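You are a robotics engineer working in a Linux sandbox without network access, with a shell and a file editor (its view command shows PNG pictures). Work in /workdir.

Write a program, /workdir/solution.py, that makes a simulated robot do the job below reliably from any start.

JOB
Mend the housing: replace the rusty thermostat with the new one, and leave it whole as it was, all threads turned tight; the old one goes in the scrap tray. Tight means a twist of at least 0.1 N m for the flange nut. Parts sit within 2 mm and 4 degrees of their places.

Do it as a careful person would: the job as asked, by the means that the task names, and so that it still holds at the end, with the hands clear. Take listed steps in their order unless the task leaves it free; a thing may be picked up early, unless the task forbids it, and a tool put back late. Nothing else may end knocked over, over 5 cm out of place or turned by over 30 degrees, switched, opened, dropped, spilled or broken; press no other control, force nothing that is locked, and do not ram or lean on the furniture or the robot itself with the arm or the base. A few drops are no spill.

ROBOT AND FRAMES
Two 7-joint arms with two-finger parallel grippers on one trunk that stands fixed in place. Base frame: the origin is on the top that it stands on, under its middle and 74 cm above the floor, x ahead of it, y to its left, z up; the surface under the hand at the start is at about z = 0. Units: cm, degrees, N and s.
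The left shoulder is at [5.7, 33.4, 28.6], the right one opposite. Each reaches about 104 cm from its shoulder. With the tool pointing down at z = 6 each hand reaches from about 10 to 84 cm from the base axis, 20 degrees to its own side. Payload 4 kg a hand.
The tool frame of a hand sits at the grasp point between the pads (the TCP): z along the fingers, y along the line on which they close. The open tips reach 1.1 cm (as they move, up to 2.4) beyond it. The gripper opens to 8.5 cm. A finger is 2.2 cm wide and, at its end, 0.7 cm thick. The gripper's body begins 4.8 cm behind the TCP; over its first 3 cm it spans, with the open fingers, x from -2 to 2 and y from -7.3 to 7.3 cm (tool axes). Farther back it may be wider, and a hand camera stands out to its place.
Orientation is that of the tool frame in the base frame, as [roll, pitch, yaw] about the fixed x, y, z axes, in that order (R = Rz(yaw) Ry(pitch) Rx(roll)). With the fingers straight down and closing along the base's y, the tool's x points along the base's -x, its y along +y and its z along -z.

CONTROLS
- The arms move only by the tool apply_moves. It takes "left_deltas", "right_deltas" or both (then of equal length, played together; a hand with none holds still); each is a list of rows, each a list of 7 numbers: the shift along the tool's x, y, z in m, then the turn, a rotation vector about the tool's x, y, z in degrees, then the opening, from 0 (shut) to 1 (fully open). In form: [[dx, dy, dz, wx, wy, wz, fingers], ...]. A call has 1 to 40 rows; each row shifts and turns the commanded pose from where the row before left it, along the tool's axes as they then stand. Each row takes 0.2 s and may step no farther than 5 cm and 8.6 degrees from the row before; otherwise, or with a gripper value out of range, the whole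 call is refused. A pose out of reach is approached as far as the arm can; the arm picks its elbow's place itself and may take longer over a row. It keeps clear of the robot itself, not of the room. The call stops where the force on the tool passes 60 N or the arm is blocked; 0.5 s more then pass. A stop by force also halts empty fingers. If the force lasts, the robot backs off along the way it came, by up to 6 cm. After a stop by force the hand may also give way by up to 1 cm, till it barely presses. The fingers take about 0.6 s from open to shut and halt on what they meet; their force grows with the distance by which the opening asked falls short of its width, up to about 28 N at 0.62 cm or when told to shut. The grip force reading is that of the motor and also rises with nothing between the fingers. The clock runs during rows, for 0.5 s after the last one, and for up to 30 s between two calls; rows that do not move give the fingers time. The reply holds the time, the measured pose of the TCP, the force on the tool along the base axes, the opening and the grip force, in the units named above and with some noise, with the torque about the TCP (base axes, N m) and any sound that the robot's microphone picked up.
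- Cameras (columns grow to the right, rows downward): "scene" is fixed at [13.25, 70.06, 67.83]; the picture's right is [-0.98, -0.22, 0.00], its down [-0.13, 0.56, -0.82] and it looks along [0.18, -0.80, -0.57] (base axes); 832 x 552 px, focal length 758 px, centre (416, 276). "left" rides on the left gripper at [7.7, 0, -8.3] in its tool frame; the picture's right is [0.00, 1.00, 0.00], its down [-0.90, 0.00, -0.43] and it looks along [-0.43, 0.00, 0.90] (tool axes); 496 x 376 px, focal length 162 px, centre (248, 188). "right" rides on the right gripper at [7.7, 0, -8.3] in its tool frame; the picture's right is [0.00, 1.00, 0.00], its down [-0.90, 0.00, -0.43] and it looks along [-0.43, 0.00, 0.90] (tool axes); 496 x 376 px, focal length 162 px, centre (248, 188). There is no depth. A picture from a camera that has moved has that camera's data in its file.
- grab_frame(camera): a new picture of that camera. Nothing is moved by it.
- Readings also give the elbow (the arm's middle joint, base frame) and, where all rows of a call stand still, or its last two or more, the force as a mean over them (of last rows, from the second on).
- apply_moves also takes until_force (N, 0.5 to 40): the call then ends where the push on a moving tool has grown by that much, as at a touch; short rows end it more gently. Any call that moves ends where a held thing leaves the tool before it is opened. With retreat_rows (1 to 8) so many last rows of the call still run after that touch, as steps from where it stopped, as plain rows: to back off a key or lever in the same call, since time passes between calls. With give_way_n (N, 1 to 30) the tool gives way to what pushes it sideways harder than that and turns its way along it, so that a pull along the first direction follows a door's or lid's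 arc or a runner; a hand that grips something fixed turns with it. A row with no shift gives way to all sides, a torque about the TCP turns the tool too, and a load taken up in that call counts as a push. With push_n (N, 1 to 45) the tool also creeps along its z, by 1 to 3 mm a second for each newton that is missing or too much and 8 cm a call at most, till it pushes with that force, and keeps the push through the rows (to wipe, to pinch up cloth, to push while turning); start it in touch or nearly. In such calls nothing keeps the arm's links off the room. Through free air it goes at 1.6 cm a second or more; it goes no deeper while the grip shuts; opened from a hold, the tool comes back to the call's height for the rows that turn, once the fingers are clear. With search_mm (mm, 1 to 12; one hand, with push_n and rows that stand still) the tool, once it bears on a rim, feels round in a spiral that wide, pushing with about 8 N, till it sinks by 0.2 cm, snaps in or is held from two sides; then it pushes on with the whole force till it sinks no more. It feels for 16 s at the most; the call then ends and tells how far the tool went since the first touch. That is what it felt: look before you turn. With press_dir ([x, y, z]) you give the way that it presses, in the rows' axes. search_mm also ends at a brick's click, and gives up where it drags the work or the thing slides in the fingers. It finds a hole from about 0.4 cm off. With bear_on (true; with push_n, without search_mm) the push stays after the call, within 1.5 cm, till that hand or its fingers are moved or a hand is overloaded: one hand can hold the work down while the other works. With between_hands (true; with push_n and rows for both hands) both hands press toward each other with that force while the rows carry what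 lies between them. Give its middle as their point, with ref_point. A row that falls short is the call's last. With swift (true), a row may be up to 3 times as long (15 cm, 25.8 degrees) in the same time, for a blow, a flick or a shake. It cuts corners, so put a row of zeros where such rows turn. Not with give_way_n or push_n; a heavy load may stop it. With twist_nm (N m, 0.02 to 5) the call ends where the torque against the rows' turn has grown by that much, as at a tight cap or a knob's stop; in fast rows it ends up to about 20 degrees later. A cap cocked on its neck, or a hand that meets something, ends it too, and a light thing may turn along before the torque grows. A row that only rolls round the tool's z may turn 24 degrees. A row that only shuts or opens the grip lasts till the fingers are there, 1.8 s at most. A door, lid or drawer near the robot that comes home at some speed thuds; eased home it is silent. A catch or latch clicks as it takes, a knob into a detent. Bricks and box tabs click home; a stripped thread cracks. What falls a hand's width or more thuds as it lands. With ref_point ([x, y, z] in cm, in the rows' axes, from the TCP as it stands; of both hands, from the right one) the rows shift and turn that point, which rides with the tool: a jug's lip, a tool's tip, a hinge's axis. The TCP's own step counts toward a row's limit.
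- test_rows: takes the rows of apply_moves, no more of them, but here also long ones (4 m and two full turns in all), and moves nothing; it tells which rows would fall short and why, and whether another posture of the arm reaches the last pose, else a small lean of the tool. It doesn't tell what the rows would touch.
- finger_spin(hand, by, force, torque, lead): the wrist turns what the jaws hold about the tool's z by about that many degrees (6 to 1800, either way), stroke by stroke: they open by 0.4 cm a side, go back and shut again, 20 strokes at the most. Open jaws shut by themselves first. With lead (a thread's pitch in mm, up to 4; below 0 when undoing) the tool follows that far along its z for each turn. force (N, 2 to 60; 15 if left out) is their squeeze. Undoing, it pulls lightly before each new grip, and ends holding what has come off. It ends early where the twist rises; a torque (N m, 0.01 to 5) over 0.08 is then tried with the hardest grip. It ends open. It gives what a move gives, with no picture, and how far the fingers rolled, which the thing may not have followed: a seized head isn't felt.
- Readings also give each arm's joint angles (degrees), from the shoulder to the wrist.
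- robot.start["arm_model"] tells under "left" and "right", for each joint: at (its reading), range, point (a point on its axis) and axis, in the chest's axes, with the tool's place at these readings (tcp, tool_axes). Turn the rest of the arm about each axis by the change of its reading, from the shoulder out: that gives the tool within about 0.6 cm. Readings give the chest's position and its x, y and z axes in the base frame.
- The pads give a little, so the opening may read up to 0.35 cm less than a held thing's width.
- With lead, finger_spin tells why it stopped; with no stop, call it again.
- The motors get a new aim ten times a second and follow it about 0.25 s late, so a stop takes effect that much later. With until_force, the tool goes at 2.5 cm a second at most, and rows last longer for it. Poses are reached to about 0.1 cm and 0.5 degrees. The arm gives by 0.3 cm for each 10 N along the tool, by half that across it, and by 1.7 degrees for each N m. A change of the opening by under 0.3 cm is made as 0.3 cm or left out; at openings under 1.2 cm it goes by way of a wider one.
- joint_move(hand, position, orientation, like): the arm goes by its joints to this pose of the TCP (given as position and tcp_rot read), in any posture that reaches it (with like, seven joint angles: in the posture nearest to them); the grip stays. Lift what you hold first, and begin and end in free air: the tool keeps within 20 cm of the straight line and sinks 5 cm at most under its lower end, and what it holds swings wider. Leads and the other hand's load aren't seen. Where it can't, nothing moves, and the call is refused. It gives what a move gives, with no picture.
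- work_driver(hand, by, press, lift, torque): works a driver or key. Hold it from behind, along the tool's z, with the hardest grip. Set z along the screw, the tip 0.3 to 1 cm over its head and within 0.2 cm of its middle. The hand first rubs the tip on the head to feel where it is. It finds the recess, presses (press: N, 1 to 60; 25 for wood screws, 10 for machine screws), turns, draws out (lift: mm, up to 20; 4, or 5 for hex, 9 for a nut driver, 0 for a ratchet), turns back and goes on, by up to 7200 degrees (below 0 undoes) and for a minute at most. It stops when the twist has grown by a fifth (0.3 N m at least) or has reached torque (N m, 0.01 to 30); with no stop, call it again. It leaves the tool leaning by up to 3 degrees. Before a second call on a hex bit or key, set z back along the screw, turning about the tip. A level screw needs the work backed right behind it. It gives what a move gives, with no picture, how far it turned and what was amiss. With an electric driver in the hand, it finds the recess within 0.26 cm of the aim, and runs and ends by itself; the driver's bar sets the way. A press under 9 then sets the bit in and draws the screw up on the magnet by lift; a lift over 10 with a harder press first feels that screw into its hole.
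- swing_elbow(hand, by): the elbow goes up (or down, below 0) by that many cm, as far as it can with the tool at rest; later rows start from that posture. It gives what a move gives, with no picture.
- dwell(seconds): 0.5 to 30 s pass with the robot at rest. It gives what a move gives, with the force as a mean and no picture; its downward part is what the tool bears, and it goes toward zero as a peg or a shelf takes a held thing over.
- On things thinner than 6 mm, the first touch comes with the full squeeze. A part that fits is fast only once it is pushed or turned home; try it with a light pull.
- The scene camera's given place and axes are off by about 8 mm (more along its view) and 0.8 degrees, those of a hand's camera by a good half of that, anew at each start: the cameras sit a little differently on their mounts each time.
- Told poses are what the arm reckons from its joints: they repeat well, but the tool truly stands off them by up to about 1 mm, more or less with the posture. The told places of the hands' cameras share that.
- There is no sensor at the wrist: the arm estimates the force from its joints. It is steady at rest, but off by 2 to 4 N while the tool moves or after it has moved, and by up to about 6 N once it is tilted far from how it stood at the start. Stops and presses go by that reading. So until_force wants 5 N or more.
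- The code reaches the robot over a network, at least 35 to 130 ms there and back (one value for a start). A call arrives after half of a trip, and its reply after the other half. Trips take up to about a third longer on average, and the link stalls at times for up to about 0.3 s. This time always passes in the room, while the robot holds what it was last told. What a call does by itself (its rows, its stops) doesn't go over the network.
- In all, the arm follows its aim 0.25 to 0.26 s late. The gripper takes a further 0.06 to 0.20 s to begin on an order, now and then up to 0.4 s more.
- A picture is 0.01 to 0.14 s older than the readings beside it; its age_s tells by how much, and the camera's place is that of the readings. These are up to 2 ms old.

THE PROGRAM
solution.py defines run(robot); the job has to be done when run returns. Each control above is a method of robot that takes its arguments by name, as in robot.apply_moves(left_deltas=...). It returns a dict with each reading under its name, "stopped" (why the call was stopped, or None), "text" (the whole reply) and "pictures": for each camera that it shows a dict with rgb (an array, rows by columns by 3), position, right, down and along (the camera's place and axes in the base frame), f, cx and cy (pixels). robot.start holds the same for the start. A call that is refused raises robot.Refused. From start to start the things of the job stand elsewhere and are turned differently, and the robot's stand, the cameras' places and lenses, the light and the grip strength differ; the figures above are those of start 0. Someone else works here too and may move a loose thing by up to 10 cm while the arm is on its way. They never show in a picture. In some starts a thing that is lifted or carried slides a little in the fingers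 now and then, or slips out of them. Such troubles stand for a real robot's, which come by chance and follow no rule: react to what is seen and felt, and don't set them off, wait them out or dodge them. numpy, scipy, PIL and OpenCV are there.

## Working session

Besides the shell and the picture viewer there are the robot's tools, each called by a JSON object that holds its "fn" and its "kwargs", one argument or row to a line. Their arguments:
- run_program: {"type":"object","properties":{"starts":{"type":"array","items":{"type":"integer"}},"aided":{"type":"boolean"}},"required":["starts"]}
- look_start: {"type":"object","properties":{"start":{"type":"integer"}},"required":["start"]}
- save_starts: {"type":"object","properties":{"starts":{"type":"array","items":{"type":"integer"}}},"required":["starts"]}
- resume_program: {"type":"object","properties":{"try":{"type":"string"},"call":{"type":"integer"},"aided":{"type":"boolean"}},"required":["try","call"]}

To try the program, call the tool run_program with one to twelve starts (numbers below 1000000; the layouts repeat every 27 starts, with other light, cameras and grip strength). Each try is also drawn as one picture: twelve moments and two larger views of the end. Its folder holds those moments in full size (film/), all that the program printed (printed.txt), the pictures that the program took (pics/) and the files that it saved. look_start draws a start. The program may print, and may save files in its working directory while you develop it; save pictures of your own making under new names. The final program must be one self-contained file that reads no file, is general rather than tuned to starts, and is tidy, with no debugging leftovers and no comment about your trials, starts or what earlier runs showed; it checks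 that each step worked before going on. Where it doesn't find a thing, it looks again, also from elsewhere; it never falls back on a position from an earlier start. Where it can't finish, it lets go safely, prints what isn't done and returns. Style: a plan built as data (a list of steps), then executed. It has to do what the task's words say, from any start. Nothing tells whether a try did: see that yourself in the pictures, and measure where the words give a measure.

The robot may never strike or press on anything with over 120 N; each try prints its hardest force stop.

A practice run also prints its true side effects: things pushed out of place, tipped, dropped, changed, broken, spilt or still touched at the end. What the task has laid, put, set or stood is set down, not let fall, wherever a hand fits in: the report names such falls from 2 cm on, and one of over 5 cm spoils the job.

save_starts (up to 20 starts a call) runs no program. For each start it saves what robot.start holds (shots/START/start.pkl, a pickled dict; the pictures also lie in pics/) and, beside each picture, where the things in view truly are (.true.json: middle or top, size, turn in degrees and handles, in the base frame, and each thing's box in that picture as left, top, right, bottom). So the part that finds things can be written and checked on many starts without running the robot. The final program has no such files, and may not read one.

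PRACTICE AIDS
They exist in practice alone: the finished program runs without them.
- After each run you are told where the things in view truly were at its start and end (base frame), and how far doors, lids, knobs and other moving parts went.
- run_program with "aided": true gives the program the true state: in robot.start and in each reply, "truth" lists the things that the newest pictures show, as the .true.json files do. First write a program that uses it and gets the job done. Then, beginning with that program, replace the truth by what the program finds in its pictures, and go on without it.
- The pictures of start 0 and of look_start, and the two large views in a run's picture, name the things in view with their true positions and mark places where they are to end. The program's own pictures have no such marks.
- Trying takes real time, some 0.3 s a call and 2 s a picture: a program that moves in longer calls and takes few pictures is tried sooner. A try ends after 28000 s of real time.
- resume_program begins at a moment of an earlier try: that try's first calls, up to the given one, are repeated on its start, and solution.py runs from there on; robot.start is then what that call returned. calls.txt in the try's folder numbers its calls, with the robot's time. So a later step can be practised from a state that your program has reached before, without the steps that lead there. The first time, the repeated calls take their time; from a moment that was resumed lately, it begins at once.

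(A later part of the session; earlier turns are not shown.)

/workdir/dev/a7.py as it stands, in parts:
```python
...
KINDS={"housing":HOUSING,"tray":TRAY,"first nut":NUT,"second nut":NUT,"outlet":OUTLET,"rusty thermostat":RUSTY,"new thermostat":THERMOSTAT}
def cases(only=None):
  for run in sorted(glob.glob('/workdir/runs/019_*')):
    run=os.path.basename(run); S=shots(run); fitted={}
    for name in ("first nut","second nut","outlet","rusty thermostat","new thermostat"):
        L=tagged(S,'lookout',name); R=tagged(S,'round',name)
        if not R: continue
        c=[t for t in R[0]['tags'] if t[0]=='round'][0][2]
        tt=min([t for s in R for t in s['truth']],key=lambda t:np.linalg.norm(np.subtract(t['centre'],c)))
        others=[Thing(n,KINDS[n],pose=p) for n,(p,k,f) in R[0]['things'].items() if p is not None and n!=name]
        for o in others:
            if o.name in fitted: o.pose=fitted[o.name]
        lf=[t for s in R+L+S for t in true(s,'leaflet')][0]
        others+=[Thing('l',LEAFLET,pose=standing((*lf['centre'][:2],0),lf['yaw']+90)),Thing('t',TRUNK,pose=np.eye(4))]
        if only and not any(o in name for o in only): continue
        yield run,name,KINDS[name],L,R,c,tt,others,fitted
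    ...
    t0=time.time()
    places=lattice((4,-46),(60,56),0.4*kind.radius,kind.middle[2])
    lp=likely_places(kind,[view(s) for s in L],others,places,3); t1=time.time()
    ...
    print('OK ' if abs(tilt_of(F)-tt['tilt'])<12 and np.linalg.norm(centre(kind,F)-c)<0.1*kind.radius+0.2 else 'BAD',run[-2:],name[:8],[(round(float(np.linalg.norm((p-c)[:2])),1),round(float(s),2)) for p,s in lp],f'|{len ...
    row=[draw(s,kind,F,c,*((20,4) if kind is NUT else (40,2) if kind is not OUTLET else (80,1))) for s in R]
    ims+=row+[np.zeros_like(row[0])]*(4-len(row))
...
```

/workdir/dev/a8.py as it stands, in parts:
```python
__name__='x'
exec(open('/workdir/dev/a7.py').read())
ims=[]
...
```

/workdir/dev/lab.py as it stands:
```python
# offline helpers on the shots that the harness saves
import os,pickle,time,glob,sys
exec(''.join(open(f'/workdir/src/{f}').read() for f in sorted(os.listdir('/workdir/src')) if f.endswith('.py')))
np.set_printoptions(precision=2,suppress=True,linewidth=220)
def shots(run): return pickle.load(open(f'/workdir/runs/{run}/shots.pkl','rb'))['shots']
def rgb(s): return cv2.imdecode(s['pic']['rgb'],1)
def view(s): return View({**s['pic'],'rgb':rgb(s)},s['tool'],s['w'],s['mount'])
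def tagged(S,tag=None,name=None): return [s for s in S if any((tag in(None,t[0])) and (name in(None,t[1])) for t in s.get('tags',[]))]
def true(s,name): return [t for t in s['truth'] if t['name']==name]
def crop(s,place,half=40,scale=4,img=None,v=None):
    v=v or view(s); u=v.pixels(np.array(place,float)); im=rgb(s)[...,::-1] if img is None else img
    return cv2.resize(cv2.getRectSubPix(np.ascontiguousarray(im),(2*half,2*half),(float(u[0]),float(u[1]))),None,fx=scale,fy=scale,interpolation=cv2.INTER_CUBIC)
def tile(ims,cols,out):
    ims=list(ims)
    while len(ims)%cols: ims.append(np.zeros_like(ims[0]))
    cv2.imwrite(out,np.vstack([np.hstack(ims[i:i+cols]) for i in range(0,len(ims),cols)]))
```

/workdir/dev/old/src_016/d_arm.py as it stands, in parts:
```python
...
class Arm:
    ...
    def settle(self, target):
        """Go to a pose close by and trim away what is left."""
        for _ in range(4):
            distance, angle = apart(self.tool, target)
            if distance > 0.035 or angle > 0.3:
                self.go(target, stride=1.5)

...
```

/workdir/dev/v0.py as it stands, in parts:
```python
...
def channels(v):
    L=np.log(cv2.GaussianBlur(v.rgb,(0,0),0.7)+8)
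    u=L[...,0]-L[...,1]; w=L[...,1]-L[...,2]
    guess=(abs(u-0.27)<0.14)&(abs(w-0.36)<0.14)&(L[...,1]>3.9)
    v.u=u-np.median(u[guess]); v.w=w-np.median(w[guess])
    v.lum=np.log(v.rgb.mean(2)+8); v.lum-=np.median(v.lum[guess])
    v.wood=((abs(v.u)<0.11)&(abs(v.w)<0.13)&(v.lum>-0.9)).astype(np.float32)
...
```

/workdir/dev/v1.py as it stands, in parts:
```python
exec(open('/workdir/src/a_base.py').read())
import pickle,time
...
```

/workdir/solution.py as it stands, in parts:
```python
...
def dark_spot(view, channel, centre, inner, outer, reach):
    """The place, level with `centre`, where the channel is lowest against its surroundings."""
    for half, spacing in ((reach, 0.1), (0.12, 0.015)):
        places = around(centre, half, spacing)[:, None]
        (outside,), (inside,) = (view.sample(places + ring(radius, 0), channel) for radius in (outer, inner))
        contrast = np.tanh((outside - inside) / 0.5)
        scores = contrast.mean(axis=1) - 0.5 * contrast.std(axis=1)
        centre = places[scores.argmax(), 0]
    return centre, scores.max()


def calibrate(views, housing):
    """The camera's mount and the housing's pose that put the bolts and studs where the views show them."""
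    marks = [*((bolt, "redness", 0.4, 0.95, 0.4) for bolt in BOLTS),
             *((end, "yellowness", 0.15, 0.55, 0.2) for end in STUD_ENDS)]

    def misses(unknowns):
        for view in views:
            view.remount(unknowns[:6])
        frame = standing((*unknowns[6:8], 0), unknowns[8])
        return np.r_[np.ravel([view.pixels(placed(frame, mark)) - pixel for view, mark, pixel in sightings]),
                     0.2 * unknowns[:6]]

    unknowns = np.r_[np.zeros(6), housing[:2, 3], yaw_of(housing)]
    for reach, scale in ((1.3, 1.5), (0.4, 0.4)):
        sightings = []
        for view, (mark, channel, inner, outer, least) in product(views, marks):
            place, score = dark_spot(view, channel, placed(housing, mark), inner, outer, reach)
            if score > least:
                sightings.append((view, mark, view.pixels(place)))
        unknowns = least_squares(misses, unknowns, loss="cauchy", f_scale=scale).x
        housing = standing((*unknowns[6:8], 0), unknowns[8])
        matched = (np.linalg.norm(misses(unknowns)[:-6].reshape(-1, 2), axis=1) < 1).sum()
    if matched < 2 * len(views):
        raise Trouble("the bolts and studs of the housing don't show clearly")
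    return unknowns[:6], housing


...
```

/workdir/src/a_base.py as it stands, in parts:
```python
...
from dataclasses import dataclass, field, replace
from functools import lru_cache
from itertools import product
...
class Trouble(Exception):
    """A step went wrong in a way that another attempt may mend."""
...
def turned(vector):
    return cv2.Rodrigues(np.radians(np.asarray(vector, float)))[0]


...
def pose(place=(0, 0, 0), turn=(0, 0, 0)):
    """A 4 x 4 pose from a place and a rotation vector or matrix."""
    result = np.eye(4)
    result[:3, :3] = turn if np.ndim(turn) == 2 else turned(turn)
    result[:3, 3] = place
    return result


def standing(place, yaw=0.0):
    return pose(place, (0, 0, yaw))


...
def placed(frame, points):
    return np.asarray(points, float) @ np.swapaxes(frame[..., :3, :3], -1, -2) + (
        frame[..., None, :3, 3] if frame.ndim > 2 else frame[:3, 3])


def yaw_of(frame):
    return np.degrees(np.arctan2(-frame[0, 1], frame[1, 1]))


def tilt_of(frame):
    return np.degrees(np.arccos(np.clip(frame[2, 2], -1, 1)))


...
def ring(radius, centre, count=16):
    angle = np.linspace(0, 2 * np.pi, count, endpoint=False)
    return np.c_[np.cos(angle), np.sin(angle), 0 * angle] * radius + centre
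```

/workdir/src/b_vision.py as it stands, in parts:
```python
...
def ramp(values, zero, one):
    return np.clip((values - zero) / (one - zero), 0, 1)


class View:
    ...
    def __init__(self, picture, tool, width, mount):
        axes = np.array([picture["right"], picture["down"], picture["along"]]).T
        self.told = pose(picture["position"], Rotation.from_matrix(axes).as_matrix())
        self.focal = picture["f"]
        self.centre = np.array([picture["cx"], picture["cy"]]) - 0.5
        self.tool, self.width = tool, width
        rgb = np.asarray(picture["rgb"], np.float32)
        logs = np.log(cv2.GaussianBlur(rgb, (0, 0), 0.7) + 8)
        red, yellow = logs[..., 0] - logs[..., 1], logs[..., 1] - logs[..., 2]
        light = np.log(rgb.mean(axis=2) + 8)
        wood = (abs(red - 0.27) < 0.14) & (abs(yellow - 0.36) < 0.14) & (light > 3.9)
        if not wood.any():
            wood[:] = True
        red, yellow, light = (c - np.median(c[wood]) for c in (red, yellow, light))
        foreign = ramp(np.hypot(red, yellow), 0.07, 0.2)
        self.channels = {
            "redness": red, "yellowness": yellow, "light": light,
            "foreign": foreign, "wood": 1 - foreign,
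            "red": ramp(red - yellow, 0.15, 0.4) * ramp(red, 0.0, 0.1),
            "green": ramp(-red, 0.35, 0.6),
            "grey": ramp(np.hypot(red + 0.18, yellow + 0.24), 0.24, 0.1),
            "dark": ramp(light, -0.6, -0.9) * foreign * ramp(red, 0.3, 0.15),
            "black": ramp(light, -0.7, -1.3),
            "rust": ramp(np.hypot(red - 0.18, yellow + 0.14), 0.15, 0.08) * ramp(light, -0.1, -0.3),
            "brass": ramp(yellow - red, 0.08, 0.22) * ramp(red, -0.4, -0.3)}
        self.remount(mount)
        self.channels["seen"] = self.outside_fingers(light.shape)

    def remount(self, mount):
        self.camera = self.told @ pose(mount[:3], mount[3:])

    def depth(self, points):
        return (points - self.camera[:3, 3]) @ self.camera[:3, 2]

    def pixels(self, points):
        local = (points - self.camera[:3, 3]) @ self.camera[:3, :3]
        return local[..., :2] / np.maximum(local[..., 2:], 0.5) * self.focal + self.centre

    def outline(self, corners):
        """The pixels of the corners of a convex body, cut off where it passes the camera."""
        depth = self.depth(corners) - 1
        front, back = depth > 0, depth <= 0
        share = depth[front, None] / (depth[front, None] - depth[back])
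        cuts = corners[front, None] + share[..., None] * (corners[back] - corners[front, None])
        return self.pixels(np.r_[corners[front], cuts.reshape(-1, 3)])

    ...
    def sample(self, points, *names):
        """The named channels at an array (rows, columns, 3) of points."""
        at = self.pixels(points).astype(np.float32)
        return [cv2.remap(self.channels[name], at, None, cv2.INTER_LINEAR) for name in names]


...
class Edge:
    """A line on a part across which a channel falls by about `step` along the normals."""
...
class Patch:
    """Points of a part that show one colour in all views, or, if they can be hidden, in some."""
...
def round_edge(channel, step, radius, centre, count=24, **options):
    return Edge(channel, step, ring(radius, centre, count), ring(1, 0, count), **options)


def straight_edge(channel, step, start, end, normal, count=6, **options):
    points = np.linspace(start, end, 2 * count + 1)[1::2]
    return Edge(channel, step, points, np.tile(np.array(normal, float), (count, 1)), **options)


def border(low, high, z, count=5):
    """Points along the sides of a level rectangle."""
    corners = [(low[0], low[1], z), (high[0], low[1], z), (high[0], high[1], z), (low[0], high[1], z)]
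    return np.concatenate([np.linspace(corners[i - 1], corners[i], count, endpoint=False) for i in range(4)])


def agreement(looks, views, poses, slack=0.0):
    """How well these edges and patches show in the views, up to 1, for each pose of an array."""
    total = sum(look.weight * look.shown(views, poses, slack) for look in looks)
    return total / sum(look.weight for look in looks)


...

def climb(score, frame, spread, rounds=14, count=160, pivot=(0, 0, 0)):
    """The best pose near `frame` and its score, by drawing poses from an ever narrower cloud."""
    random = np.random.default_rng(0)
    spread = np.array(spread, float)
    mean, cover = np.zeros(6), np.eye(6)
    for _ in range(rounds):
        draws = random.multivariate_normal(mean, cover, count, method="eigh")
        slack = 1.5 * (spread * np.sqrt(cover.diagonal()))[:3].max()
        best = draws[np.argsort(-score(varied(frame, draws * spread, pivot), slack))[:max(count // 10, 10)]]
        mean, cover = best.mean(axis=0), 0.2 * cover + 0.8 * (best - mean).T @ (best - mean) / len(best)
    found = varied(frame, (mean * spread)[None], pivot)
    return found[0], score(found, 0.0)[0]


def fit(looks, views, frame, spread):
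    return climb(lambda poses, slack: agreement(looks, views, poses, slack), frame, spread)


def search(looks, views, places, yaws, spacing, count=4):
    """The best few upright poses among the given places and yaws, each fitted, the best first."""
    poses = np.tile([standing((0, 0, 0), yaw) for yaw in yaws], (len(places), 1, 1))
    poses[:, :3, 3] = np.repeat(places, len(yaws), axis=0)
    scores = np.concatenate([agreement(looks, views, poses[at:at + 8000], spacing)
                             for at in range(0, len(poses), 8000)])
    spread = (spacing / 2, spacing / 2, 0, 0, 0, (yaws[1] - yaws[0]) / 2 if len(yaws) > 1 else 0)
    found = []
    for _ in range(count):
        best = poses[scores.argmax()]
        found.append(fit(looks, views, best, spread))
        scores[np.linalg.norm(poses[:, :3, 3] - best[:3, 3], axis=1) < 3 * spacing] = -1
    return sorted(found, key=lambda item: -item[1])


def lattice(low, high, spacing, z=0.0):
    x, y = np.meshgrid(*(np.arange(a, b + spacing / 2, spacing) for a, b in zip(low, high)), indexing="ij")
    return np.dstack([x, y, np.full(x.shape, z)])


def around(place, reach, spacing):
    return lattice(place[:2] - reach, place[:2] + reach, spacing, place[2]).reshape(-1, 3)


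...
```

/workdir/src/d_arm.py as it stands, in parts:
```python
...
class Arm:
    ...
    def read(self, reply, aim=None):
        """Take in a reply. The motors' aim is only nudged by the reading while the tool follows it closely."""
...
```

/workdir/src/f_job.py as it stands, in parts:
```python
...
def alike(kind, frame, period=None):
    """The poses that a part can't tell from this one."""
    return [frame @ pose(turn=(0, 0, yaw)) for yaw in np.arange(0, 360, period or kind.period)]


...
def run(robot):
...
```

View /workdir/dev/out/a4.png

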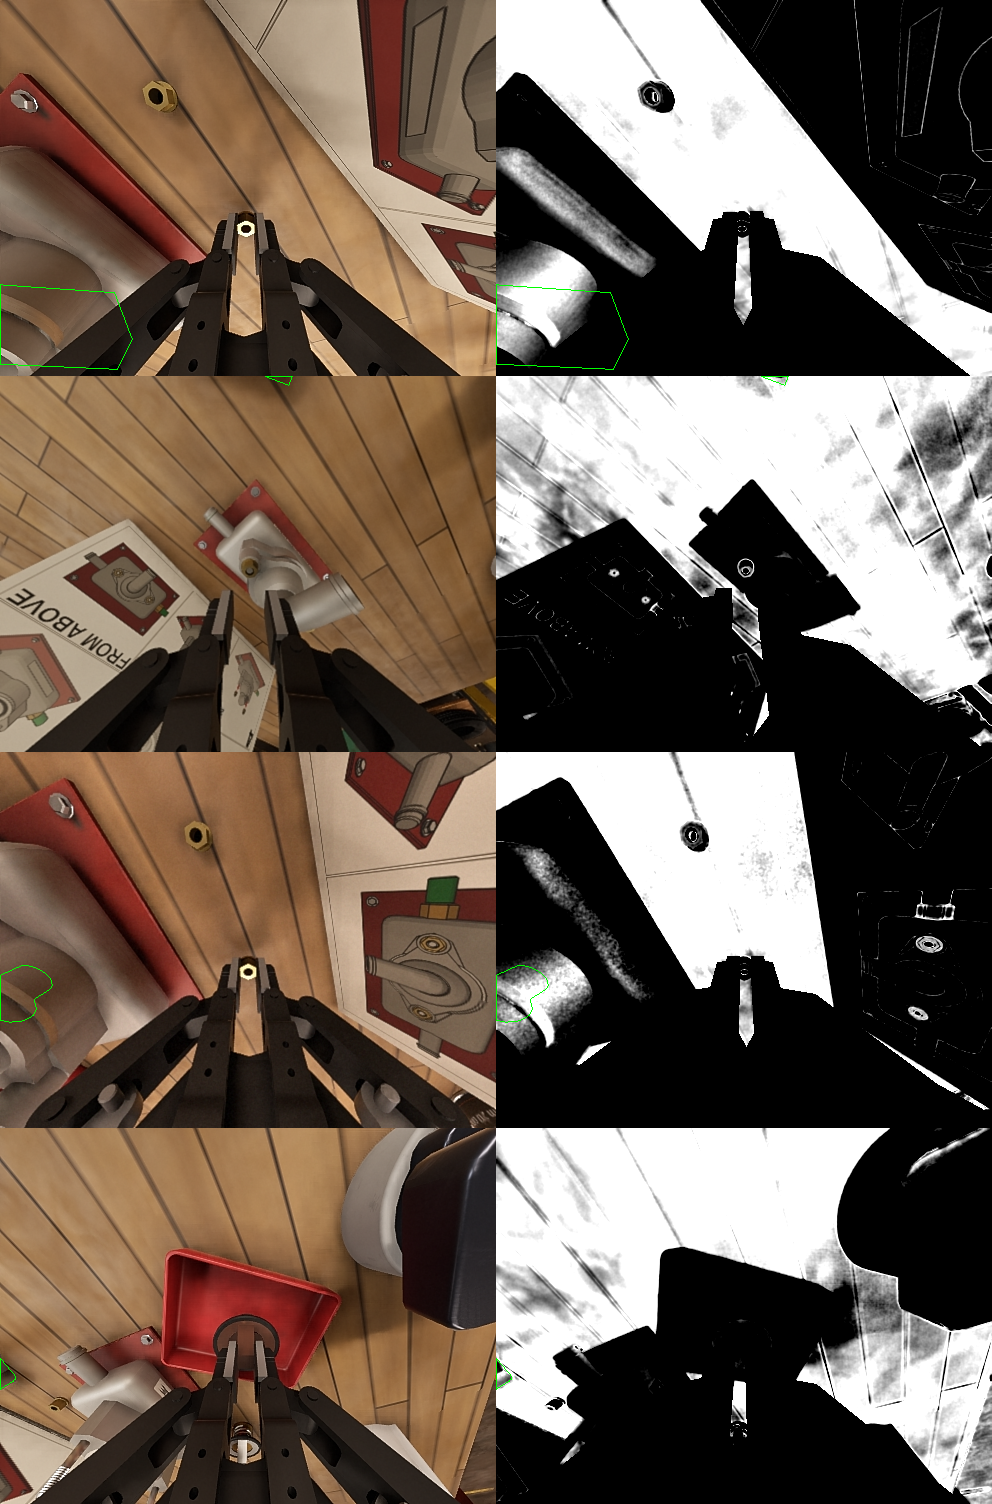

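```bash
cd /workdir && cp -r src dev/old/src_019 && python3 - <<'E'
p='src/b_vision.py'; s=open(p).read()
s=s.replace('''        self.channels = {
''','''        rust = ramp(np.hypot(red - 0.18, yellow + 0.14), 0.15, 0.08) * ramp(light, -0.1, -0.3)
        self.channels = {
''')
s=s.replace('''            "dark": ramp(light, -0.6, -0.9) * foreign * ramp(red, 0.3, 0.15),
            "black": ramp(light, -0.7, -1.3),
            "rust": ramp(np.hypot(red - 0.18, yellow + 0.14), 0.15, 0.08) * ramp(light, -0.1, -0.3),
''','''            "black": ramp(light, -0.7, -1.3), "rust": rust,
            "rubber": ramp(light, -0.6, -0.9) * foreign * ramp(red, 0.05, -0.05),
''')
s=s.replace('''def fit(looks, views, frame, spread):
    return climb(lambda poses, slack: agreement(looks, views, poses, slack), frame, spread)
''','''def fit(looks, views, frame, spread):
    """The pose near `frame` where the looks show best, and its score."""
    score = partial(agreement, looks, views)
    return best_of(climb(score, frame, np.multiply(spread, scale)) for scale in (1, 0.25))
''')
s=s.replace('''def climb(''','''def best_of(scored):
    return max(scored, key=lambda item: item[-1])


def climb(''')
s=s.replace('''    """The best few upright poses among the given places and yaws, each fitted, the best first."""
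    poses''','''    """The best upright pose among the given places and yaws, and its score."""
    places = places.reshape(-1, 3)
    poses''')
s=s.replace("def search(looks, views, places, yaws, spacing, count=4):","def search(looks, views, places, yaws, spacing):")
s=s.replace("(yaws[1] - yaws[0]) / 2 if len(yaws) > 1 else 0)","(yaws[1] - yaws[0]) / 2)").replace("for _ in range(count):\n        best = poses","for _ in range(4):\n        best = poses")
s=s.replace("    return sorted(found, key=lambda item: -item[1])","    return best_of(found)")
s=s.replace("spacing, place[2]).reshape(-1, 3)","spacing, place[2])")
open(p,'w').write(s)
p='src/a_base.py'; s=open(p).read()
s=s.replace("import lru_cache","import lru_cache, partial")
s=s.replace('''    return np.degrees(np.arccos(np.clip(frame[2, 2], -1, 1)))
''','''    return np.degrees(np.arccos(np.clip(frame[..., 2, 2], -1, 1)))


def aligned(axis):
    """A rotation matrix that takes z to this axis."""
    return Rotation.align_vectors([axis], [(0, 0, 1)])[0].as_matrix()


def backed(tool, by):
    return tool @ pose((0, 0, -by))
''')
open(p,'w').write(s)
E
cat > src/c_parts.py <<'E'


# ---------------------------------------------------------------- the parts

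def block(low, high):
    return np.array(list(product(*zip(low, high))), float)


def cone(start, end, radius, end_radius=None):
    circle = ring(1, 0) @ aligned(np.subtract(end, start)).T
    return np.r_[radius * circle + start, (end_radius or radius) * circle + end]


def post(low, high, radius, top_radius=None, x=0.0, y=0.0):
    return cone((x, y, low), (x, y, high), radius, top_radius)


def skin(corners, spacing):
    """Points on and just under the surface of the convex body with these corners."""
    spans = [np.linspace(a, b, int(np.ceil((b - a) / spacing)) + 1) for a, b in zip(corners.min(0), corners.max(0))]
    points = np.stack(np.meshgrid(*spans), axis=-1).reshape(-1, 3)
    planes = np.unique(ConvexHull(corners).equations.round(4), axis=0)
    outside = (points @ planes[:, :3].T + planes[:, 3]).max(axis=1)
    return np.r_[corners, points[(outside < 0.01) & (outside > -spacing)]]


def dark_ring(radius, centre, normal, count=6):
    """Points round a centre, each with the way that it faces."""
    return np.c_[ring(radius, 0, count) @ aligned(normal).T + centre, np.tile(normal, (count, 1))]


def rim(channel, step, corners, count=6, **options):
    """The sides of a level polygon whose corners run anticlockwise."""
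    sides = [straight_edge(channel, step, start, end, np.cross(end - start, (0, 0, 1)) / np.linalg.norm(end - start), count)
             for start, end in zip(corners, np.roll(corners, -1, axis=0))]
    return Edge(channel, step, np.concatenate([side.points for side in sides]),
                np.concatenate([side.normals for side in sides]), **options)


@dataclass(eq=False)
class Kind:
    """A kind of thing, in a frame at the middle of its foot."""
    pieces: dict                                    # convex bodies, by their colour
    looks: list = field(default_factory=list)       # what shows when it stands upright
    least: float = 0.6                              # the agreement of these looks that counts as seen
    turn_looks: list = field(default_factory=list)  # what shows the turn of a round part
    period: float = 360.0                           # the turn after which it looks the same
    marks: np.ndarray = None                        # dark points, with the ways that they face
    grip_height: float = 0.0                        # the TCP's height and the width for a grip from above
    grip_width: float = 0.0
    play: float = 0.0                               # how much wider the fingers open to take it
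    handles: tuple = ()                             # centre, axis and width of round stretches to hold it by

    def __post_init__(self):
        self.bodies = [piece for pieces in self.pieces.values() for piece in pieces]
        self.corners = np.concatenate(self.bodies)
        self.solid = np.concatenate([skin(body, 0.2 if np.ptp(body) < 25 else 0.4) for body in self.bodies])
        self.middle = 0.43 * (self.corners.min(axis=0) + self.corners.max(axis=0))
        self.radius = np.linalg.norm(self.corners - self.middle, axis=1).max()

    def rests(self):
        """The turns in which it can lie on a level top, grouped by their tilt; upside down is told by touch."""
        planes, groups = ConvexHull(self.corners).equations, {}
        feet = self.middle - planes[:, :3] * (planes @ np.r_[self.middle, 1])[:, None]
        overhang = (feet @ planes[:, :3].T + planes[:, 3]).max(axis=1)
        for down in planes[(overhang < 0.01 * self.radius) & (planes[:, 2] < 0.99), :3]:
            turn = aligned(-down).T
            group = groups.setdefault(round(tilt_of(turn) / 22.5), [])
            if all(turn[2] @ other[2] < 0.95 for other in group):
                group.append(turn)
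        return groups.values()


STUD_Y, STUD_TOP, NECK_TOP, BOSS_HEIGHT, SEAT_Z, TRAY_FLOOR = 4.8, 10.7, 7.5, 2.4, 4.7, 0.4
NUT_HEIGHT, NUT_FLANGE = 1.1, 1.7
STUDS = (STUD_Y, -STUD_Y)
BOLTS = [(x, y, 0.55) for x in (5.88, -4.87) for y in (8.87, -8.87)]
ARCH = [(-1.9, 3.0), (-0.6, 4.6), (0.6, 4.6), (1.9, 3.0)]
EASEL = np.array([(x, y, z) for y in (-21.2, 21.2) for x, z in ((-9.65, 0), (5, 26.5), (9.65, 0))])
CAGE, SEAL, DISC = post(0, 2.45, 1.6), post(2.45, 2.8, 2.7), post(2.45, 2.8, 2.4)
BRIDGE = np.array([(x, y, z) for x, z in ARCH for y in (0.6, -0.6)])


def flange(low, high):
    return np.concatenate([post(low, high, 3.0), *(post(low, high, 1.1, y=y) for y in STUDS)])


TRUNK = Kind({"any": [post(0, 50, 5, x=6, y=33), post(0, 50, 5, x=6, y=-33), post(0, 50, 5)]})

LEAFLET = Kind(
    pieces={"any": [1.04 * EASEL]},
    looks=[Patch("foreign", EASEL[0] + border((0.03, 0.02), (0.6, 0.98), 0, 8)[:, :2] @ (EASEL[[1, 3]] - EASEL[0])),
           straight_edge("foreign", 0.7, EASEL[0], EASEL[3], (-1, 0, 0), 16, reach=2.0),
           *(straight_edge("foreign", 0.7, EASEL[at], EASEL[at + 1], (0, side, 0), 8, reach=2.0, weight=0.5)
             for at, side in ((0, -1), (3, 1)))],
    least=0.3)

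HOUSING = Kind(
    pieces={"red": [block((-6, -10, 0), (7, 10, 0.5))],
            "grey": [block((-3.75, -7.3, 0.5), (4.7, 7.3, 4)), post(4, NECK_TOP, 3.45), flange(4, NECK_TOP),
                     *(post(NECK_TOP, STUD_TOP, 0.4, y=y) for y in STUDS),
                     cone((0.85, -7.3, 2.3), (0.85, -11.9, 2.3), 1.0)],
            "any": [cone((0, 7.3, 2.3), (0, 11.3, 2.3), 1.2)]},
    looks=[Patch("red", border((-5.4, -9.4), (6.4, 9.4), 0.4), hideable=True),
           Patch("wood", border((-7, -11), (8, 11), 0), 0.5, hideable=True),
           Patch("grey", np.r_[border((-3, -6.5), (4, 6.5), 3, 4), np.linspace((0, 0, 8), (0, 0, 14), 3),
                               np.linspace((-1, 0, 14), (-5, 0, 14), 4)]),
           Patch("green", ring(0.3, (0, 10.6, 2.3), 4), 0.5, hideable=True)])

TRAY = Kind(
    pieces={"red": [block((-7, -5.5, 0), (7, 5.5, TRAY_FLOOR)),
                    *(block((-7, side * 5.1, 0), (7, side * 5.5, 3)) for side in (1, -1)),
                    *(block((side * 6.6, -5.5, 0), (side * 7, 5.5, 3)) for side in (1, -1))]},
    looks=[Patch("red", border((-6.5, -5), (6.5, 5), 1.5)), Patch("foreign", border((-4, -3), (4, 3), 0.5, 3), 0.5),
           Patch("wood", border((-7.6, -6.1), (7.6, 6.1), 1.5), hideable=True),
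           rim("redness", 0.3, border((-7, -5.5), (7, 5.5), 3, 1), reach=1.0)],
    least=0.55, period=180)

NUT = Kind(
    pieces={"brass": [post(0, 0.2, NUT_FLANGE / 2), post(0.2, NUT_HEIGHT, 0.7)]},
    looks=[round_edge("brass", 0.7, 0.75, (0, 0, 0.55), 12, reach=0.6),
           Patch("brass", ring(0.35, (0, 0, 0.55), 6), 0.5),
           round_edge("light", -0.8, 0.38, (0, 0, NUT_HEIGHT), 16)],
    least=0.45, turn_looks=[rim("redness", -0.08, ring(0.75, (0, 0, NUT_HEIGHT), 6), 4, reach=0.08)], period=60,
    marks=np.r_[dark_ring(0.2, (0, 0, NUT_HEIGHT), (0, 0, 1)), dark_ring(0.2, (0, 0, 0), (0, 0, -1))],
    grip_height=2.75, grip_width=1.28, play=1.3, handles=[((0, 0, 0.5), (0, 0, 1), NUT_FLANGE)])

OUTLET = Kind(
    pieces={"grey": [post(0, 0.6, 3.45), flange(0, 0.6), post(0.6, 2, 2.8), post(2, 4, 2.8, 1.5),
                     np.r_[post(4, 5.2, 1.5), cone((-0.4, 0, 6.1), (-0.5, 0, 6.2), 1.5),
                           cone((-1.3, 0, 6.5), (-1.4, 0, 6.5), 1.5)],
                     cone((-1.3, 0, 6.5), (-5.85, 0, 6.5), 1.5, 1.6),
                     *(post(0, BOSS_HEIGHT, 1.1, y=y) for y in STUDS)]},
    looks=[Patch("grey", np.r_[ring(2.2, (0, 0, 2), 8), np.linspace((0, -5, 1.5), (0, 5, 1.5), 6),
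                               np.linspace((-1, 0, 6.5), (-5.3, 0, 6.5), 6)]),
           *(straight_edge("grey", 0.7, (-1.5, side * 1.5, 6.5), (-5.5, side * 1.5, 6.5), (0, side, 0),
                           reach=0.8, weight=0.25) for side in (1, -1)),
           *(round_edge("light", -0.6, 0.45, (0, y, BOSS_HEIGHT), 16, weight=0.75) for y in STUDS)],
    least=0.75,
    marks=np.concatenate([dark_ring(0.8, (-5.85, 0, 6.5), (-1, 0, 0)),
                          *(dark_ring(0.2, (0, y, z), (0, 0, up), 3) for y in STUDS for z, up in ((0, -1), (BOSS_HEIGHT, 1)))]),
    grip_height=6.7, grip_width=3.0, play=2.1,
    handles=[((-2.5, 0, 6.5), (1, 0, 0), 3.1), ((0, 0, 5.2), (0, 0, 1), 3.1)])

THERMOSTAT = Kind(
    pieces={"brass": [CAGE], "rubber": [SEAL], "grey": [BRIDGE, DISC]},
    looks=[round_edge("light", 0.6, 2.39, (0, 0, 2.8), 32), round_edge("light", -0.6, 2.68, (0, 0, 2.7), 32, weight=0.5),
           round_edge("foreign", 0.7, 2.7, (0, 0, 2.7), 16, reach=0.7)],
    least=0.45,
    turn_looks=[*(straight_edge("light", 0.12, (a[0], side * 0.6, a[1]), (b[0], side * 0.6, b[1]), (0, side, 0),
                                signed=False) for side in (1, -1) for a, b in zip(ARCH, ARCH[1:])),
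                *(straight_edge("light", 0.12, (side * 0.6, -0.6, 4.6), (side * 0.6, 0.6, 4.6), (side, 0, 0),
                                signed=False) for side in (1, -1))],
    period=180,
    marks=np.r_[dark_ring(2.55, (0, 0, 2.8), (0, 0, 1), 16), dark_ring(2.55, (0, 0, 2.45), (0, 0, -1), 16),
                np.c_[ring(2.65, (0, 0, 2.6)), ring(1, 0)]],
    grip_height=5.6, grip_width=1.2, play=1.8, handles=[((0, 0, 2.6), (0, 0, 1), 5.4), ((0, 0, 1), (0, 0, 1), 3.2)])

RUSTY = replace(
    THERMOSTAT, pieces={"rust": [CAGE, BRIDGE, DISC], "rubber": [SEAL]},
    looks=[round_edge("rust", 0.7, 2.39, (0, 0, 2.8), 32, reach=0.7),
           round_edge("light", -0.4, 2.68, (0, 0, 2.7), 32, weight=0.5),
           Patch("rust", np.r_[ring(1.8, (0, 0, 2.8), 12), ring(0.4, (0, 0, 3.5), 4)], 0.5)])


@dataclass(eq=False)
class Thing:
    """A thing on the bench; `home` is its pose in the housing, and `fitted` says that it sits there or is a fixture."""
    name: str
    kind: Kind
    home: np.ndarray = None
    fitted: bool = False
    pose: np.ndarray = None
    known: bool = False
E
cat > src/c_sight.py <<'E'


# ---------------------------------------------------------------- parts in pictures

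def alike(kind, frame, period=None):
    """The poses that a part can't tell from this one."""
    return [frame @ pose(turn=(0, 0, yaw)) for yaw in np.arange(0, 360, period or kind.period)]


def refit(kind, views, frame, shift, rise=0.0):
    """The exact pose of an upright part near `frame`, and its score."""
    found, score = fit(kind.looks, views, frame, (shift, shift, rise, 0, 0, 0 if kind.turn_looks else 8 * shift))
    if kind.turn_looks:
        poses = found @ np.array([pose(turn=(0, 0, yaw)) for yaw in np.arange(-kind.period / 2, kind.period / 2, 2)])
        found = poses[agreement(kind.turn_looks, views, poses).argmax()]
    return found, score


def silhouette(outlines, shape):
    """A mask of convex bodies, each given by the pixels of its corners."""
    mask = np.zeros(shape, np.uint8)
    for corners in filter(len, outlines):
        cv2.fillConvexPoly(mask, cv2.convexHull(np.int32(16 * corners)), 1, shift=4)
    return mask


def signs(view, kind, others):
    """How much each pixel speaks for (1) or against (-1) a part of this kind, given the other things."""
    def covered(*colours):
        outlines = [view.outline(placed(other.pose, body)) for other in others
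                    for colour in colours or other.kind.pieces for body in other.kind.pieces.get(colour, ())]
        return cv2.dilate(silhouette(outlines, wood.shape), np.ones((5, 5), np.uint8))

    wood = view.channels["wood"]
    sign = np.max([view.channels[colour] * (1 - covered(colour, "any")) for colour in kind.pieces], axis=0)
    return np.float32((sign - (1 - sign) * np.where(covered(), 0.15, 0.2 + 0.8 * wood)) * view.channels["seen"])


def is_gone(view, thing, others):
    """Whether the view shows bare wood over much of the outline that a thing would have."""
    if view.sample(placed(thing.pose, [[thing.kind.middle]]), "seen")[0] < 1:
        return False
    sign = signs(view, thing.kind, others)
    mask = silhouette([view.outline(placed(thing.pose, body)) for body in thing.kind.bodies], sign.shape)
    inside = sign[cv2.erode(mask, np.ones((5, 5), np.uint8)) > 0]
    return (inside < -0.7).sum() > 0.25 * len(inside) + 20


def blob_scores(kind, views, others, places):
    """How clearly each place of a lattice shows a blob of a part's colours and size that no other thing explains."""
    scores, sights = 0.0, 0.5
    for view in views:
        view.channels["signs"] = signs(view, kind, others)
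        core, halo = (np.array([view.sample(places + offset, "signs", "seen")
                                for offset in offsets * kind.radius @ view.camera[:3, :3].T])
                      for offsets in (np.r_[ring(0.2, 0, 3), ring(0.45, 0, 6)], ring(1.4, 0, 10)))
        sign, seen = core.mean(axis=0)
        scores += (sign - np.maximum(halo[:, 0], 0).mean(axis=0)) * seen
        sights += seen
    return scores / sights


class Likeness:
    """Scores the poses of a part near a place by its outline and its dark marks, up to about 1."""
    SIZE = 64

    def __init__(self, kind, views, others, place):
        self.kind, self.windows = kind, []
        scale = self.SIZE / (3.6 * kind.radius + 1)
        self.area = scale ** 2 * ConvexHull(kind.corners).area / 4
        for view in views:
            zoom = scale * view.depth(place) / view.focal
            corner = self.SIZE / 2 - zoom * view.pixels(place)
            window = cv2.warpAffine(signs(view, kind, others), np.c_[zoom * np.eye(2), corner], (self.SIZE,) * 2)
            self.windows.append((view, zoom, corner, window))

    def __call__(self, poses, slack=0.0):
        kind, total = self.kind, 0.0
        corners, ends = placed(poses, kind.corners), np.cumsum([len(body) for body in kind.bodies])[:-1]
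        marks, normals = placed(poses, kind.marks[:, :3]), kind.marks[:, 3:] @ np.swapaxes(poses[:, :3, :3], 1, 2)
        for view, zoom, corner, window in self.windows:
            bodies = np.split(view.pixels(corners) * zoom + corner, ends, axis=1)
            masks = np.array([silhouette(outlines, window.shape).ravel() for outlines in zip(*bodies)])
            toward = view.camera[:3, 3] - marks
            facing = ramp((normals * toward).sum(axis=2) / np.linalg.norm(toward, axis=2), 0, 0.6)
            black, seen = view.sample(marks, "black", "seen")
            total += masks @ window.ravel() / self.area + (facing * seen * (black - 0.3)).mean(axis=1)
        return total / len(self.windows)


def match_shape(kind, views, others, place):
    """The resting pose of a part with its middle near `place` that explains the views best, and its score."""
    score = Likeness(kind, views, others, place)
    support, shift, found = place[2] - kind.middle[2], 0.1 + 0.15 * kind.radius, []
    spread = np.array((shift, shift, 0.1 if support < 1 else 0.4, 0, 0, 12))
    for turns in kind.rests():
        seeds = np.array([pose(spot, turned((0, 0, yaw)) @ turn) @ pose(-kind.middle) for turn in turns
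                          for yaw in range(0, 360, 20) for spot in [place, *ring(1.5 * shift, place, 6)]])
        seeds[:, 2, 3] += support - placed(seeds, kind.corners)[..., 2].min(axis=1)
        frame, _ = best_of(climb(score, seeds[at], spread, 6, 50, kind.middle) for at in np.argsort(-score(seeds))[:8])
        found.append(climb(score, frame, spread / 2, 8, 80, kind.middle))
    frame, value = best_of(found)
    if tilt_of(frame) > 1:
        frame, value = climb(score, frame, (shift / 4, shift / 4, shift / 4, 3, 3, 3), 8, 80, kind.middle)
    return frame, value


def dark_spot(view, channel, centre, inner, outer, reach):
    """The place, level with `centre`, where the channel is lowest against its surroundings."""
    for half, spacing in ((reach, 0.1), (0.12, 0.015)):
        places = around(centre, half, spacing).reshape(-1, 1, 3)
        (outside,), (inside,) = (view.sample(places + ring(radius, 0), channel) for radius in (outer, inner))
        contrast = np.tanh((outside - inside) / 0.5)
        scores = contrast.mean(axis=1) - 0.5 * contrast.std(axis=1)
        centre = places[scores.argmax(), 0]
    return centre, scores.max()


def calibrate(views, housing):
    """The camera's mount and the housing's pose that put the bolts and studs where the views show them."""
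    marks = [*((bolt, "redness", 0.4, 0.95, 0.4) for bolt in BOLTS),
             *(((0, y, STUD_TOP), "yellowness", 0.15, 0.55, 0.2) for y in STUDS)]

    def misses(unknowns):
        for view in views:
            view.remount(unknowns[:6])
        frame = standing((*unknowns[6:8], 0), unknowns[8])
        return np.r_[np.ravel([view.pixels(placed(frame, mark)) - pixel for view, mark, pixel in sightings]),
                     0.2 * unknowns[:6]]

    unknowns = np.r_[np.zeros(6), housing[:2, 3], yaw_of(housing)]
    for reach, scale in ((1.3, 1.5), (0.4, 0.4)):
        sightings = []
        for view, (mark, channel, inner, outer, least) in product(views, marks):
            place, score = dark_spot(view, channel, placed(housing, mark), inner, outer, reach)
            if score > least:
                sightings.append((view, mark, view.pixels(place)))
        unknowns = least_squares(misses, unknowns, loss="cauchy", f_scale=scale).x
        housing = standing((*unknowns[6:8], 0), unknowns[8])
        matched = (np.linalg.norm(misses(unknowns)[:-6].reshape(-1, 2), axis=1) < 1).sum()
    if matched < 2 * len(views):
        raise Trouble("the bolts and studs of the housing don't show clearly")
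    return unknowns[:6], housing
E
python3 - <<'E'
p='/workdir/dev/a7.py'; s=open(p).read()
a=s.index("    places=lattice"); b=s.index("    row=[draw")
s=s[:a]+'''    places=lattice((4,-46),(60,56),0.3*kind.radius,kind.middle[2])
    sc=blob_scores(kind,[view(s) for s in L],others,places); near=np.linalg.norm((places-c)[...,:2],axis=2)<kind.radius+1
    lp=(round(float(sc[near].max()),2),round(float(sc[~near&(np.linalg.norm((places-c)[...,:2],axis=2)>2*kind.radius+2)].max()),2)); start=places[near][sc[near].argmax()]; t1=time.time()
    start=np.r_[start[:2],kind.middle[2]+max(c[2]-(4.1 if kind is OUTLET else 0.85 if kind is NUT else 2.5),0)]
    V=[view(s) for s in R]; P=around(start,kind.radius,0.1*kind.radius); b=blob_scores(kind,V,others,P); start=P.reshape(-1,3)[b.argmax()]
    F,sc=match_shape(kind,V,others,start); fitted[name]=F
    cross={n:round(float(match_shape(k,V,others,np.r_[start[:2],start[2]-kind.middle[2]+k.middle[2]])[1]),2) for n,k in (('nut',NUT),('new',THERMOSTAT),('rusty',RUSTY),('out',OUTLET)) if k is not kind} if os.environ.get('X') else ''
    print('OK ' if abs(tilt_of(F)-tt['tilt']%180)<12 and np.linalg.norm(centre(kind,F)-c)<0.1*kind.radius+0.2 else 'BAD',run[-2:],name[:8],lp,f'{b.max():.2f} {np.linalg.norm((start-c)[:2]):.1f} |{len(R)} err',centre(kind,F)-c,f"tilt {tilt_of(F):.0f}/{tt['tilt']} sc {sc:.2f}",cross,flush=True)
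'''+s[b:]
s=s.replace("others=[Thing(n,KINDS[n],pose=p)","others=[Thing(n,KINDS[n],pose=p)")
open(p,'w').write(s)
E
X=1 python3 dev/a7.py
```

```text
OK  39 first nu (0.28, 0.0) 0.73 0.1 |4 err [0.01 0.01 0.01] tilt 108/103 sc 0.66 {'new': -0.61, 'rusty': -0.02, 'out': 0.0}
OK  39 second n (0.56, 0.01) 0.70 0.2 |4 err [ 0.02 -0.   -0.16] tilt 100/103 sc 0.63 {'new': -0.02, 'rusty': -0.01, 'out': 0.0}
OK  39 outlet (0.53, 0.06) 0.60 2.9 |3 err [ 0.09 -0.24 -0.13] tilt 70/66 sc 0.83 {'nut': 0.35, 'new': 1.36, 'rusty': 0.06}
OK  40 first nu (0.62, 0.04) 0.74 0.2 |4 err [ 0.08 -0.02 -0.04] tilt 0/0 sc 1.19 {'new': -0.03, 'rusty': -0.03, 'out': 0.0}
OK  40 second n (0.66, 0.1) 0.68 0.2 |4 err [ 0.05  0.04 -0.11] tilt 0/0 sc 1.02 {'new': -0.02, 'rusty': -0.03, 'out': 0.01}
BAD 41 first nu (0.73, 0.0) 0.55 0.1 |4 err [-0.06  0.02 -0.25] tilt 90/36 sc 0.58 {'new': -0.04, 'rusty': -0.03, 'out': 0.0}
BAD 41 second n (0.2, 0.0) 0.72 0.3 |3 err [-0.21 -0.04 -0.28] tilt 106/103 sc 0.50 {'new': -0.45, 'rusty': 0.03, 'out': 0.14}
OK  41 outlet (0.39, 0.47) 0.50 0.5 |4 err [ 0.17 -0.13 -0.17] tilt 116/112 sc 0.61 {'nut': -0.26, 'new': 1.08, 'rusty': -0.02}
OK  41 rusty th (0.69, 0.1) 0.81 0.5 |4 err [ 0.08 -0.07 -0.18] tilt 0/0 sc 0.96 {'nut': -0.0, 'new': -0.02, 'out': 0.0}
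OK  41 new ther (0.37, 0.47) 0.56 0.4 |3 err [ 0.09  0.08 -0.11] tilt 70/66 sc 0.52 {'nut': -0.1, 'rusty': -0.21, 'out': 0.02}
OK  42 first nu (0.17, 0.0) 0.51 0.2 |4 err [-0.04 -0.03 -0.02] tilt 0/0 sc 0.75 {'new': -0.12, 'rusty': -0.01, 'out': -0.01}
OK  42 second n (0.48, 0.0) 0.47 0.3 |4 err [ 0.01  0.01 -0.07] tilt 0/0 sc 0.68 {'new': -0.03, 'rusty': -0.04, 'out': 0.0}
OK  42 outlet (0.67, 0.36) 0.67 2.2 |4 err [ 0.11  0.01 -0.16] tilt 0/7 sc 0.92 {'nut': 0.2, 'new': 1.35, 'rusty': -0.04}
OK  42 rusty th (0.49, 0.35) 0.66 0.7 |4 err [ 0.03  0.09 -0.21] tilt 68/66 sc 0.54 {'nut': -0.08, 'new': -0.08, 'out': 0.01}
OK  42 new ther (0.53, 0.65) 0.54 0.6 |4 err [-0.12 -0.01 -0.05] tilt 68/66 sc 0.45 {'nut': -0.02, 'rusty': -0.21, 'out': -0.4}
OK  43 first nu (0.51, 0.0) 0.84 0.1 |3 err [ 0.03  0.04 -0.11] tilt 110/103 sc 0.78 {'new': -0.59, 'rusty': -0.02, 'out': 0.05}
OK  43 second n (0.75, 0.0) 0.77 0.1 |2 err [ 0.07 -0.01  0.08] tilt 101/103 sc 0.97 {'new': 0.12, 'rusty': 0.07, 'out': 0.21}
OK  43 outlet (0.56, 0.47) 0.63 0.9 |4 err [ 0.27 -0.01  0.05] tilt 0/7 sc 0.89 {'nut': -0.03, 'new': 1.2, 'rusty': 0.01}
OK  43 rusty th (0.79, 0.33) 0.79 0.6 |4 err [ 0.01 -0.02 -0.27] tilt 0/10 sc 0.94 {'nut': 0.14, 'new': -0.09, 'out': 0.0}
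OK  43 new ther (0.6, 0.57) 0.63 0.3 |4 err [ 0.12  0.13 -0.11] tilt 69/66 sc 0.56 {'nut': -0.19, 'rusty': -0.18, 'out': 0.04}
OK  44 first nu (0.14, 0.1) 0.33 0.5 |4 err [-0.04  0.04 -0.12] tilt 0/0 sc 0.57 {'new': -0.01, 'rusty': -0.03, 'out': 0.04}
OK  44 second n (0.57, 0.08) 0.69 0.3 |4 err [-0.08  0.02 -0.11] tilt 108/103 sc 0.74 {'new': -0.0, 'rusty': -0.0, 'out': 0.03}
OK  44 outlet (0.43, 0.0) 0.59 2.4 |2 err [-0.01 -0.   -0.14] tilt 136/135 sc 1.05 {'nut': 0.03, 'new': 1.42, 'rusty': -0.2}
OK  44 rusty th (0.39, 0.42) 0.69 1.1 |4 err [-0.06  0.01 -0.2 ] tilt 68/67 sc 0.66 {'nut': 0.18, 'new': -0.04, 'out': -0.0}
OK  44 new ther (0.65, 0.56) 0.73 0.3 |3 err [-0.06  0.06 -0.13] tilt 0/0 sc 0.83 {'nut': 0.28, 'rusty': -0.1, 'out': 0.01}
OK  45 first nu (0.41, 0.0) 0.72 0.1 |4 err [ 0.03  0.03 -0.09] tilt 104/103 sc 0.44 {'new': -0.03, 'rusty': 0.05, 'out': 0.0}
OK  45 second n (0.55, 0.0) 0.76 0.3 |4 err [-0.11 -0.04 -0.09] tilt 0/0 sc 1.00 {'new': 0.0, 'rusty': 0.01, 'out': 0.01}
OK  46 first nu (0.5, 0.17) 0.65 0.1 |3 err [ 0.09  0.01 -0.06] tilt 97/103 sc 0.60 {'new': 0.04, 'rusty': 0.03, 'out': 0.15}
BAD 46 second n (0.13, 0.0) 0.33 0.2 |4 err [ 0.08  0.07 -0.14] tilt 117/103 sc 0.50 {'new': -0.08, 'rusty': 0.01, 'out': -0.01}
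OK  46 outlet (0.48, 0.0) -0.04 0.5 |2 err [-0.34  0.39 -0.65] tilt 0/0 sc 0.07 {'nut': 0.0, 'new': 0.68, 'rusty': -0.02}
OK  47 first nu (0.69, 0.14) 0.71 0.4 |4 err [ 0.03 -0.02 -0.11] tilt 0/0 sc 1.04 {'new': -0.06, 'rusty': -0.02, 'out': 0.04}
OK  47 second n (0.68, 0.0) 0.57 0.2 |4 err [-0.03 -0.01 -0.06] tilt 0/180 sc 0.40 {'new': -0.02, 'rusty': -0.02, 'out': 0.05}
OK  48 first nu (0.13, 0.0) 0.53 0.1 |4 err [-0.01  0.05 -0.14] tilt 106/103 sc 0.30 {'new': -0.57, 'rusty': -0.0, 'out': 0.0}
OK  48 second n (0.52, 0.0) 0.76 0.1 |4 err [-0.12  0.14 -0.08] tilt 95/103 sc 0.49 {'new': -0.03, 'rusty': -0.03, 'out': 0.0}
OK  48 outlet (0.7, 0.44) 0.81 0.2 |4 err [0.03 0.03 0.01] tilt 0/0 sc 0.82 {'nut': 0.02, 'new': 1.37, 'rusty': -0.05}
OK  49 first nu (0.27, 0.0) 0.75 0.2 |4 err [-0.01 -0.04 -0.07] tilt 98/103 sc 0.74 {'new': -0.09, 'rusty': -0.04, 'out': 0.0}
OK  49 second n (0.53, 0.04) 0.39 0.3 |4 err [-0.07 -0.02 -0.17] tilt 0/0 sc 0.66 {'new': -0.04, 'rusty': -0.01, 'out': 0.03}
OK  49 outlet (0.44, 0.08) 0.49 1.6 |4 err [-0.16  0.01 -0.12] tilt 123/119 sc 0.71 {'nut': -0.09, 'new': 1.07, 'rusty': -0.05}
OK  49 rusty th (0.72, 0.35) 0.68 0.7 |4 err [-0.02  0.07 -0.26] tilt 0/0 sc 0.96 {'nut': -0.1, 'new': -0.02, 'out': -0.01}
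OK  49 new ther (0.43, 0.63) 0.67 0.3 |4 err [ 0.    0.03 -0.  ] tilt 139/139 sc 0.90 {'nut': 0.39, 'rusty': -0.1, 'out': 0.0}
OK  50 first nu (0.25, 0.15) 0.28 0.5 |4 err [-0.17 -0.08 -0.18] tilt 0/0 sc 0.65 {'new': -0.46, 'rusty': -0.02, 'out': 0.02}
OK  50 second n (0.38, 0.0) 0.38 0.4 |4 err [-0.1  -0.03 -0.16] tilt 0/0 sc 0.59 {'new': -0.01, 'rusty': -0.0, 'out': 0.0}
OK  50 outlet (0.58, 0.0) 0.50 2.9 |2 err [-0.28 -0.23 -0.35] tilt 111/112 sc 0.73 {'nut': 0.35, 'new': 1.26, 'rusty': 0.02}
OK  50 rusty th (0.67, 0.42) 0.57 0.9 |4 err [-0.05 -0.02 -0.21] tilt 0/0 sc 0.72 {'nut': -0.1, 'new': -0.06, 'out': 0.02}
OK  50 new ther (0.67, 0.58) 0.69 0.3 |2 err [-0.09 -0.03 -0.16] tilt 0/0 sc 0.74 {'nut': 0.15, 'rusty': -0.24, 'out': 0.14}
```

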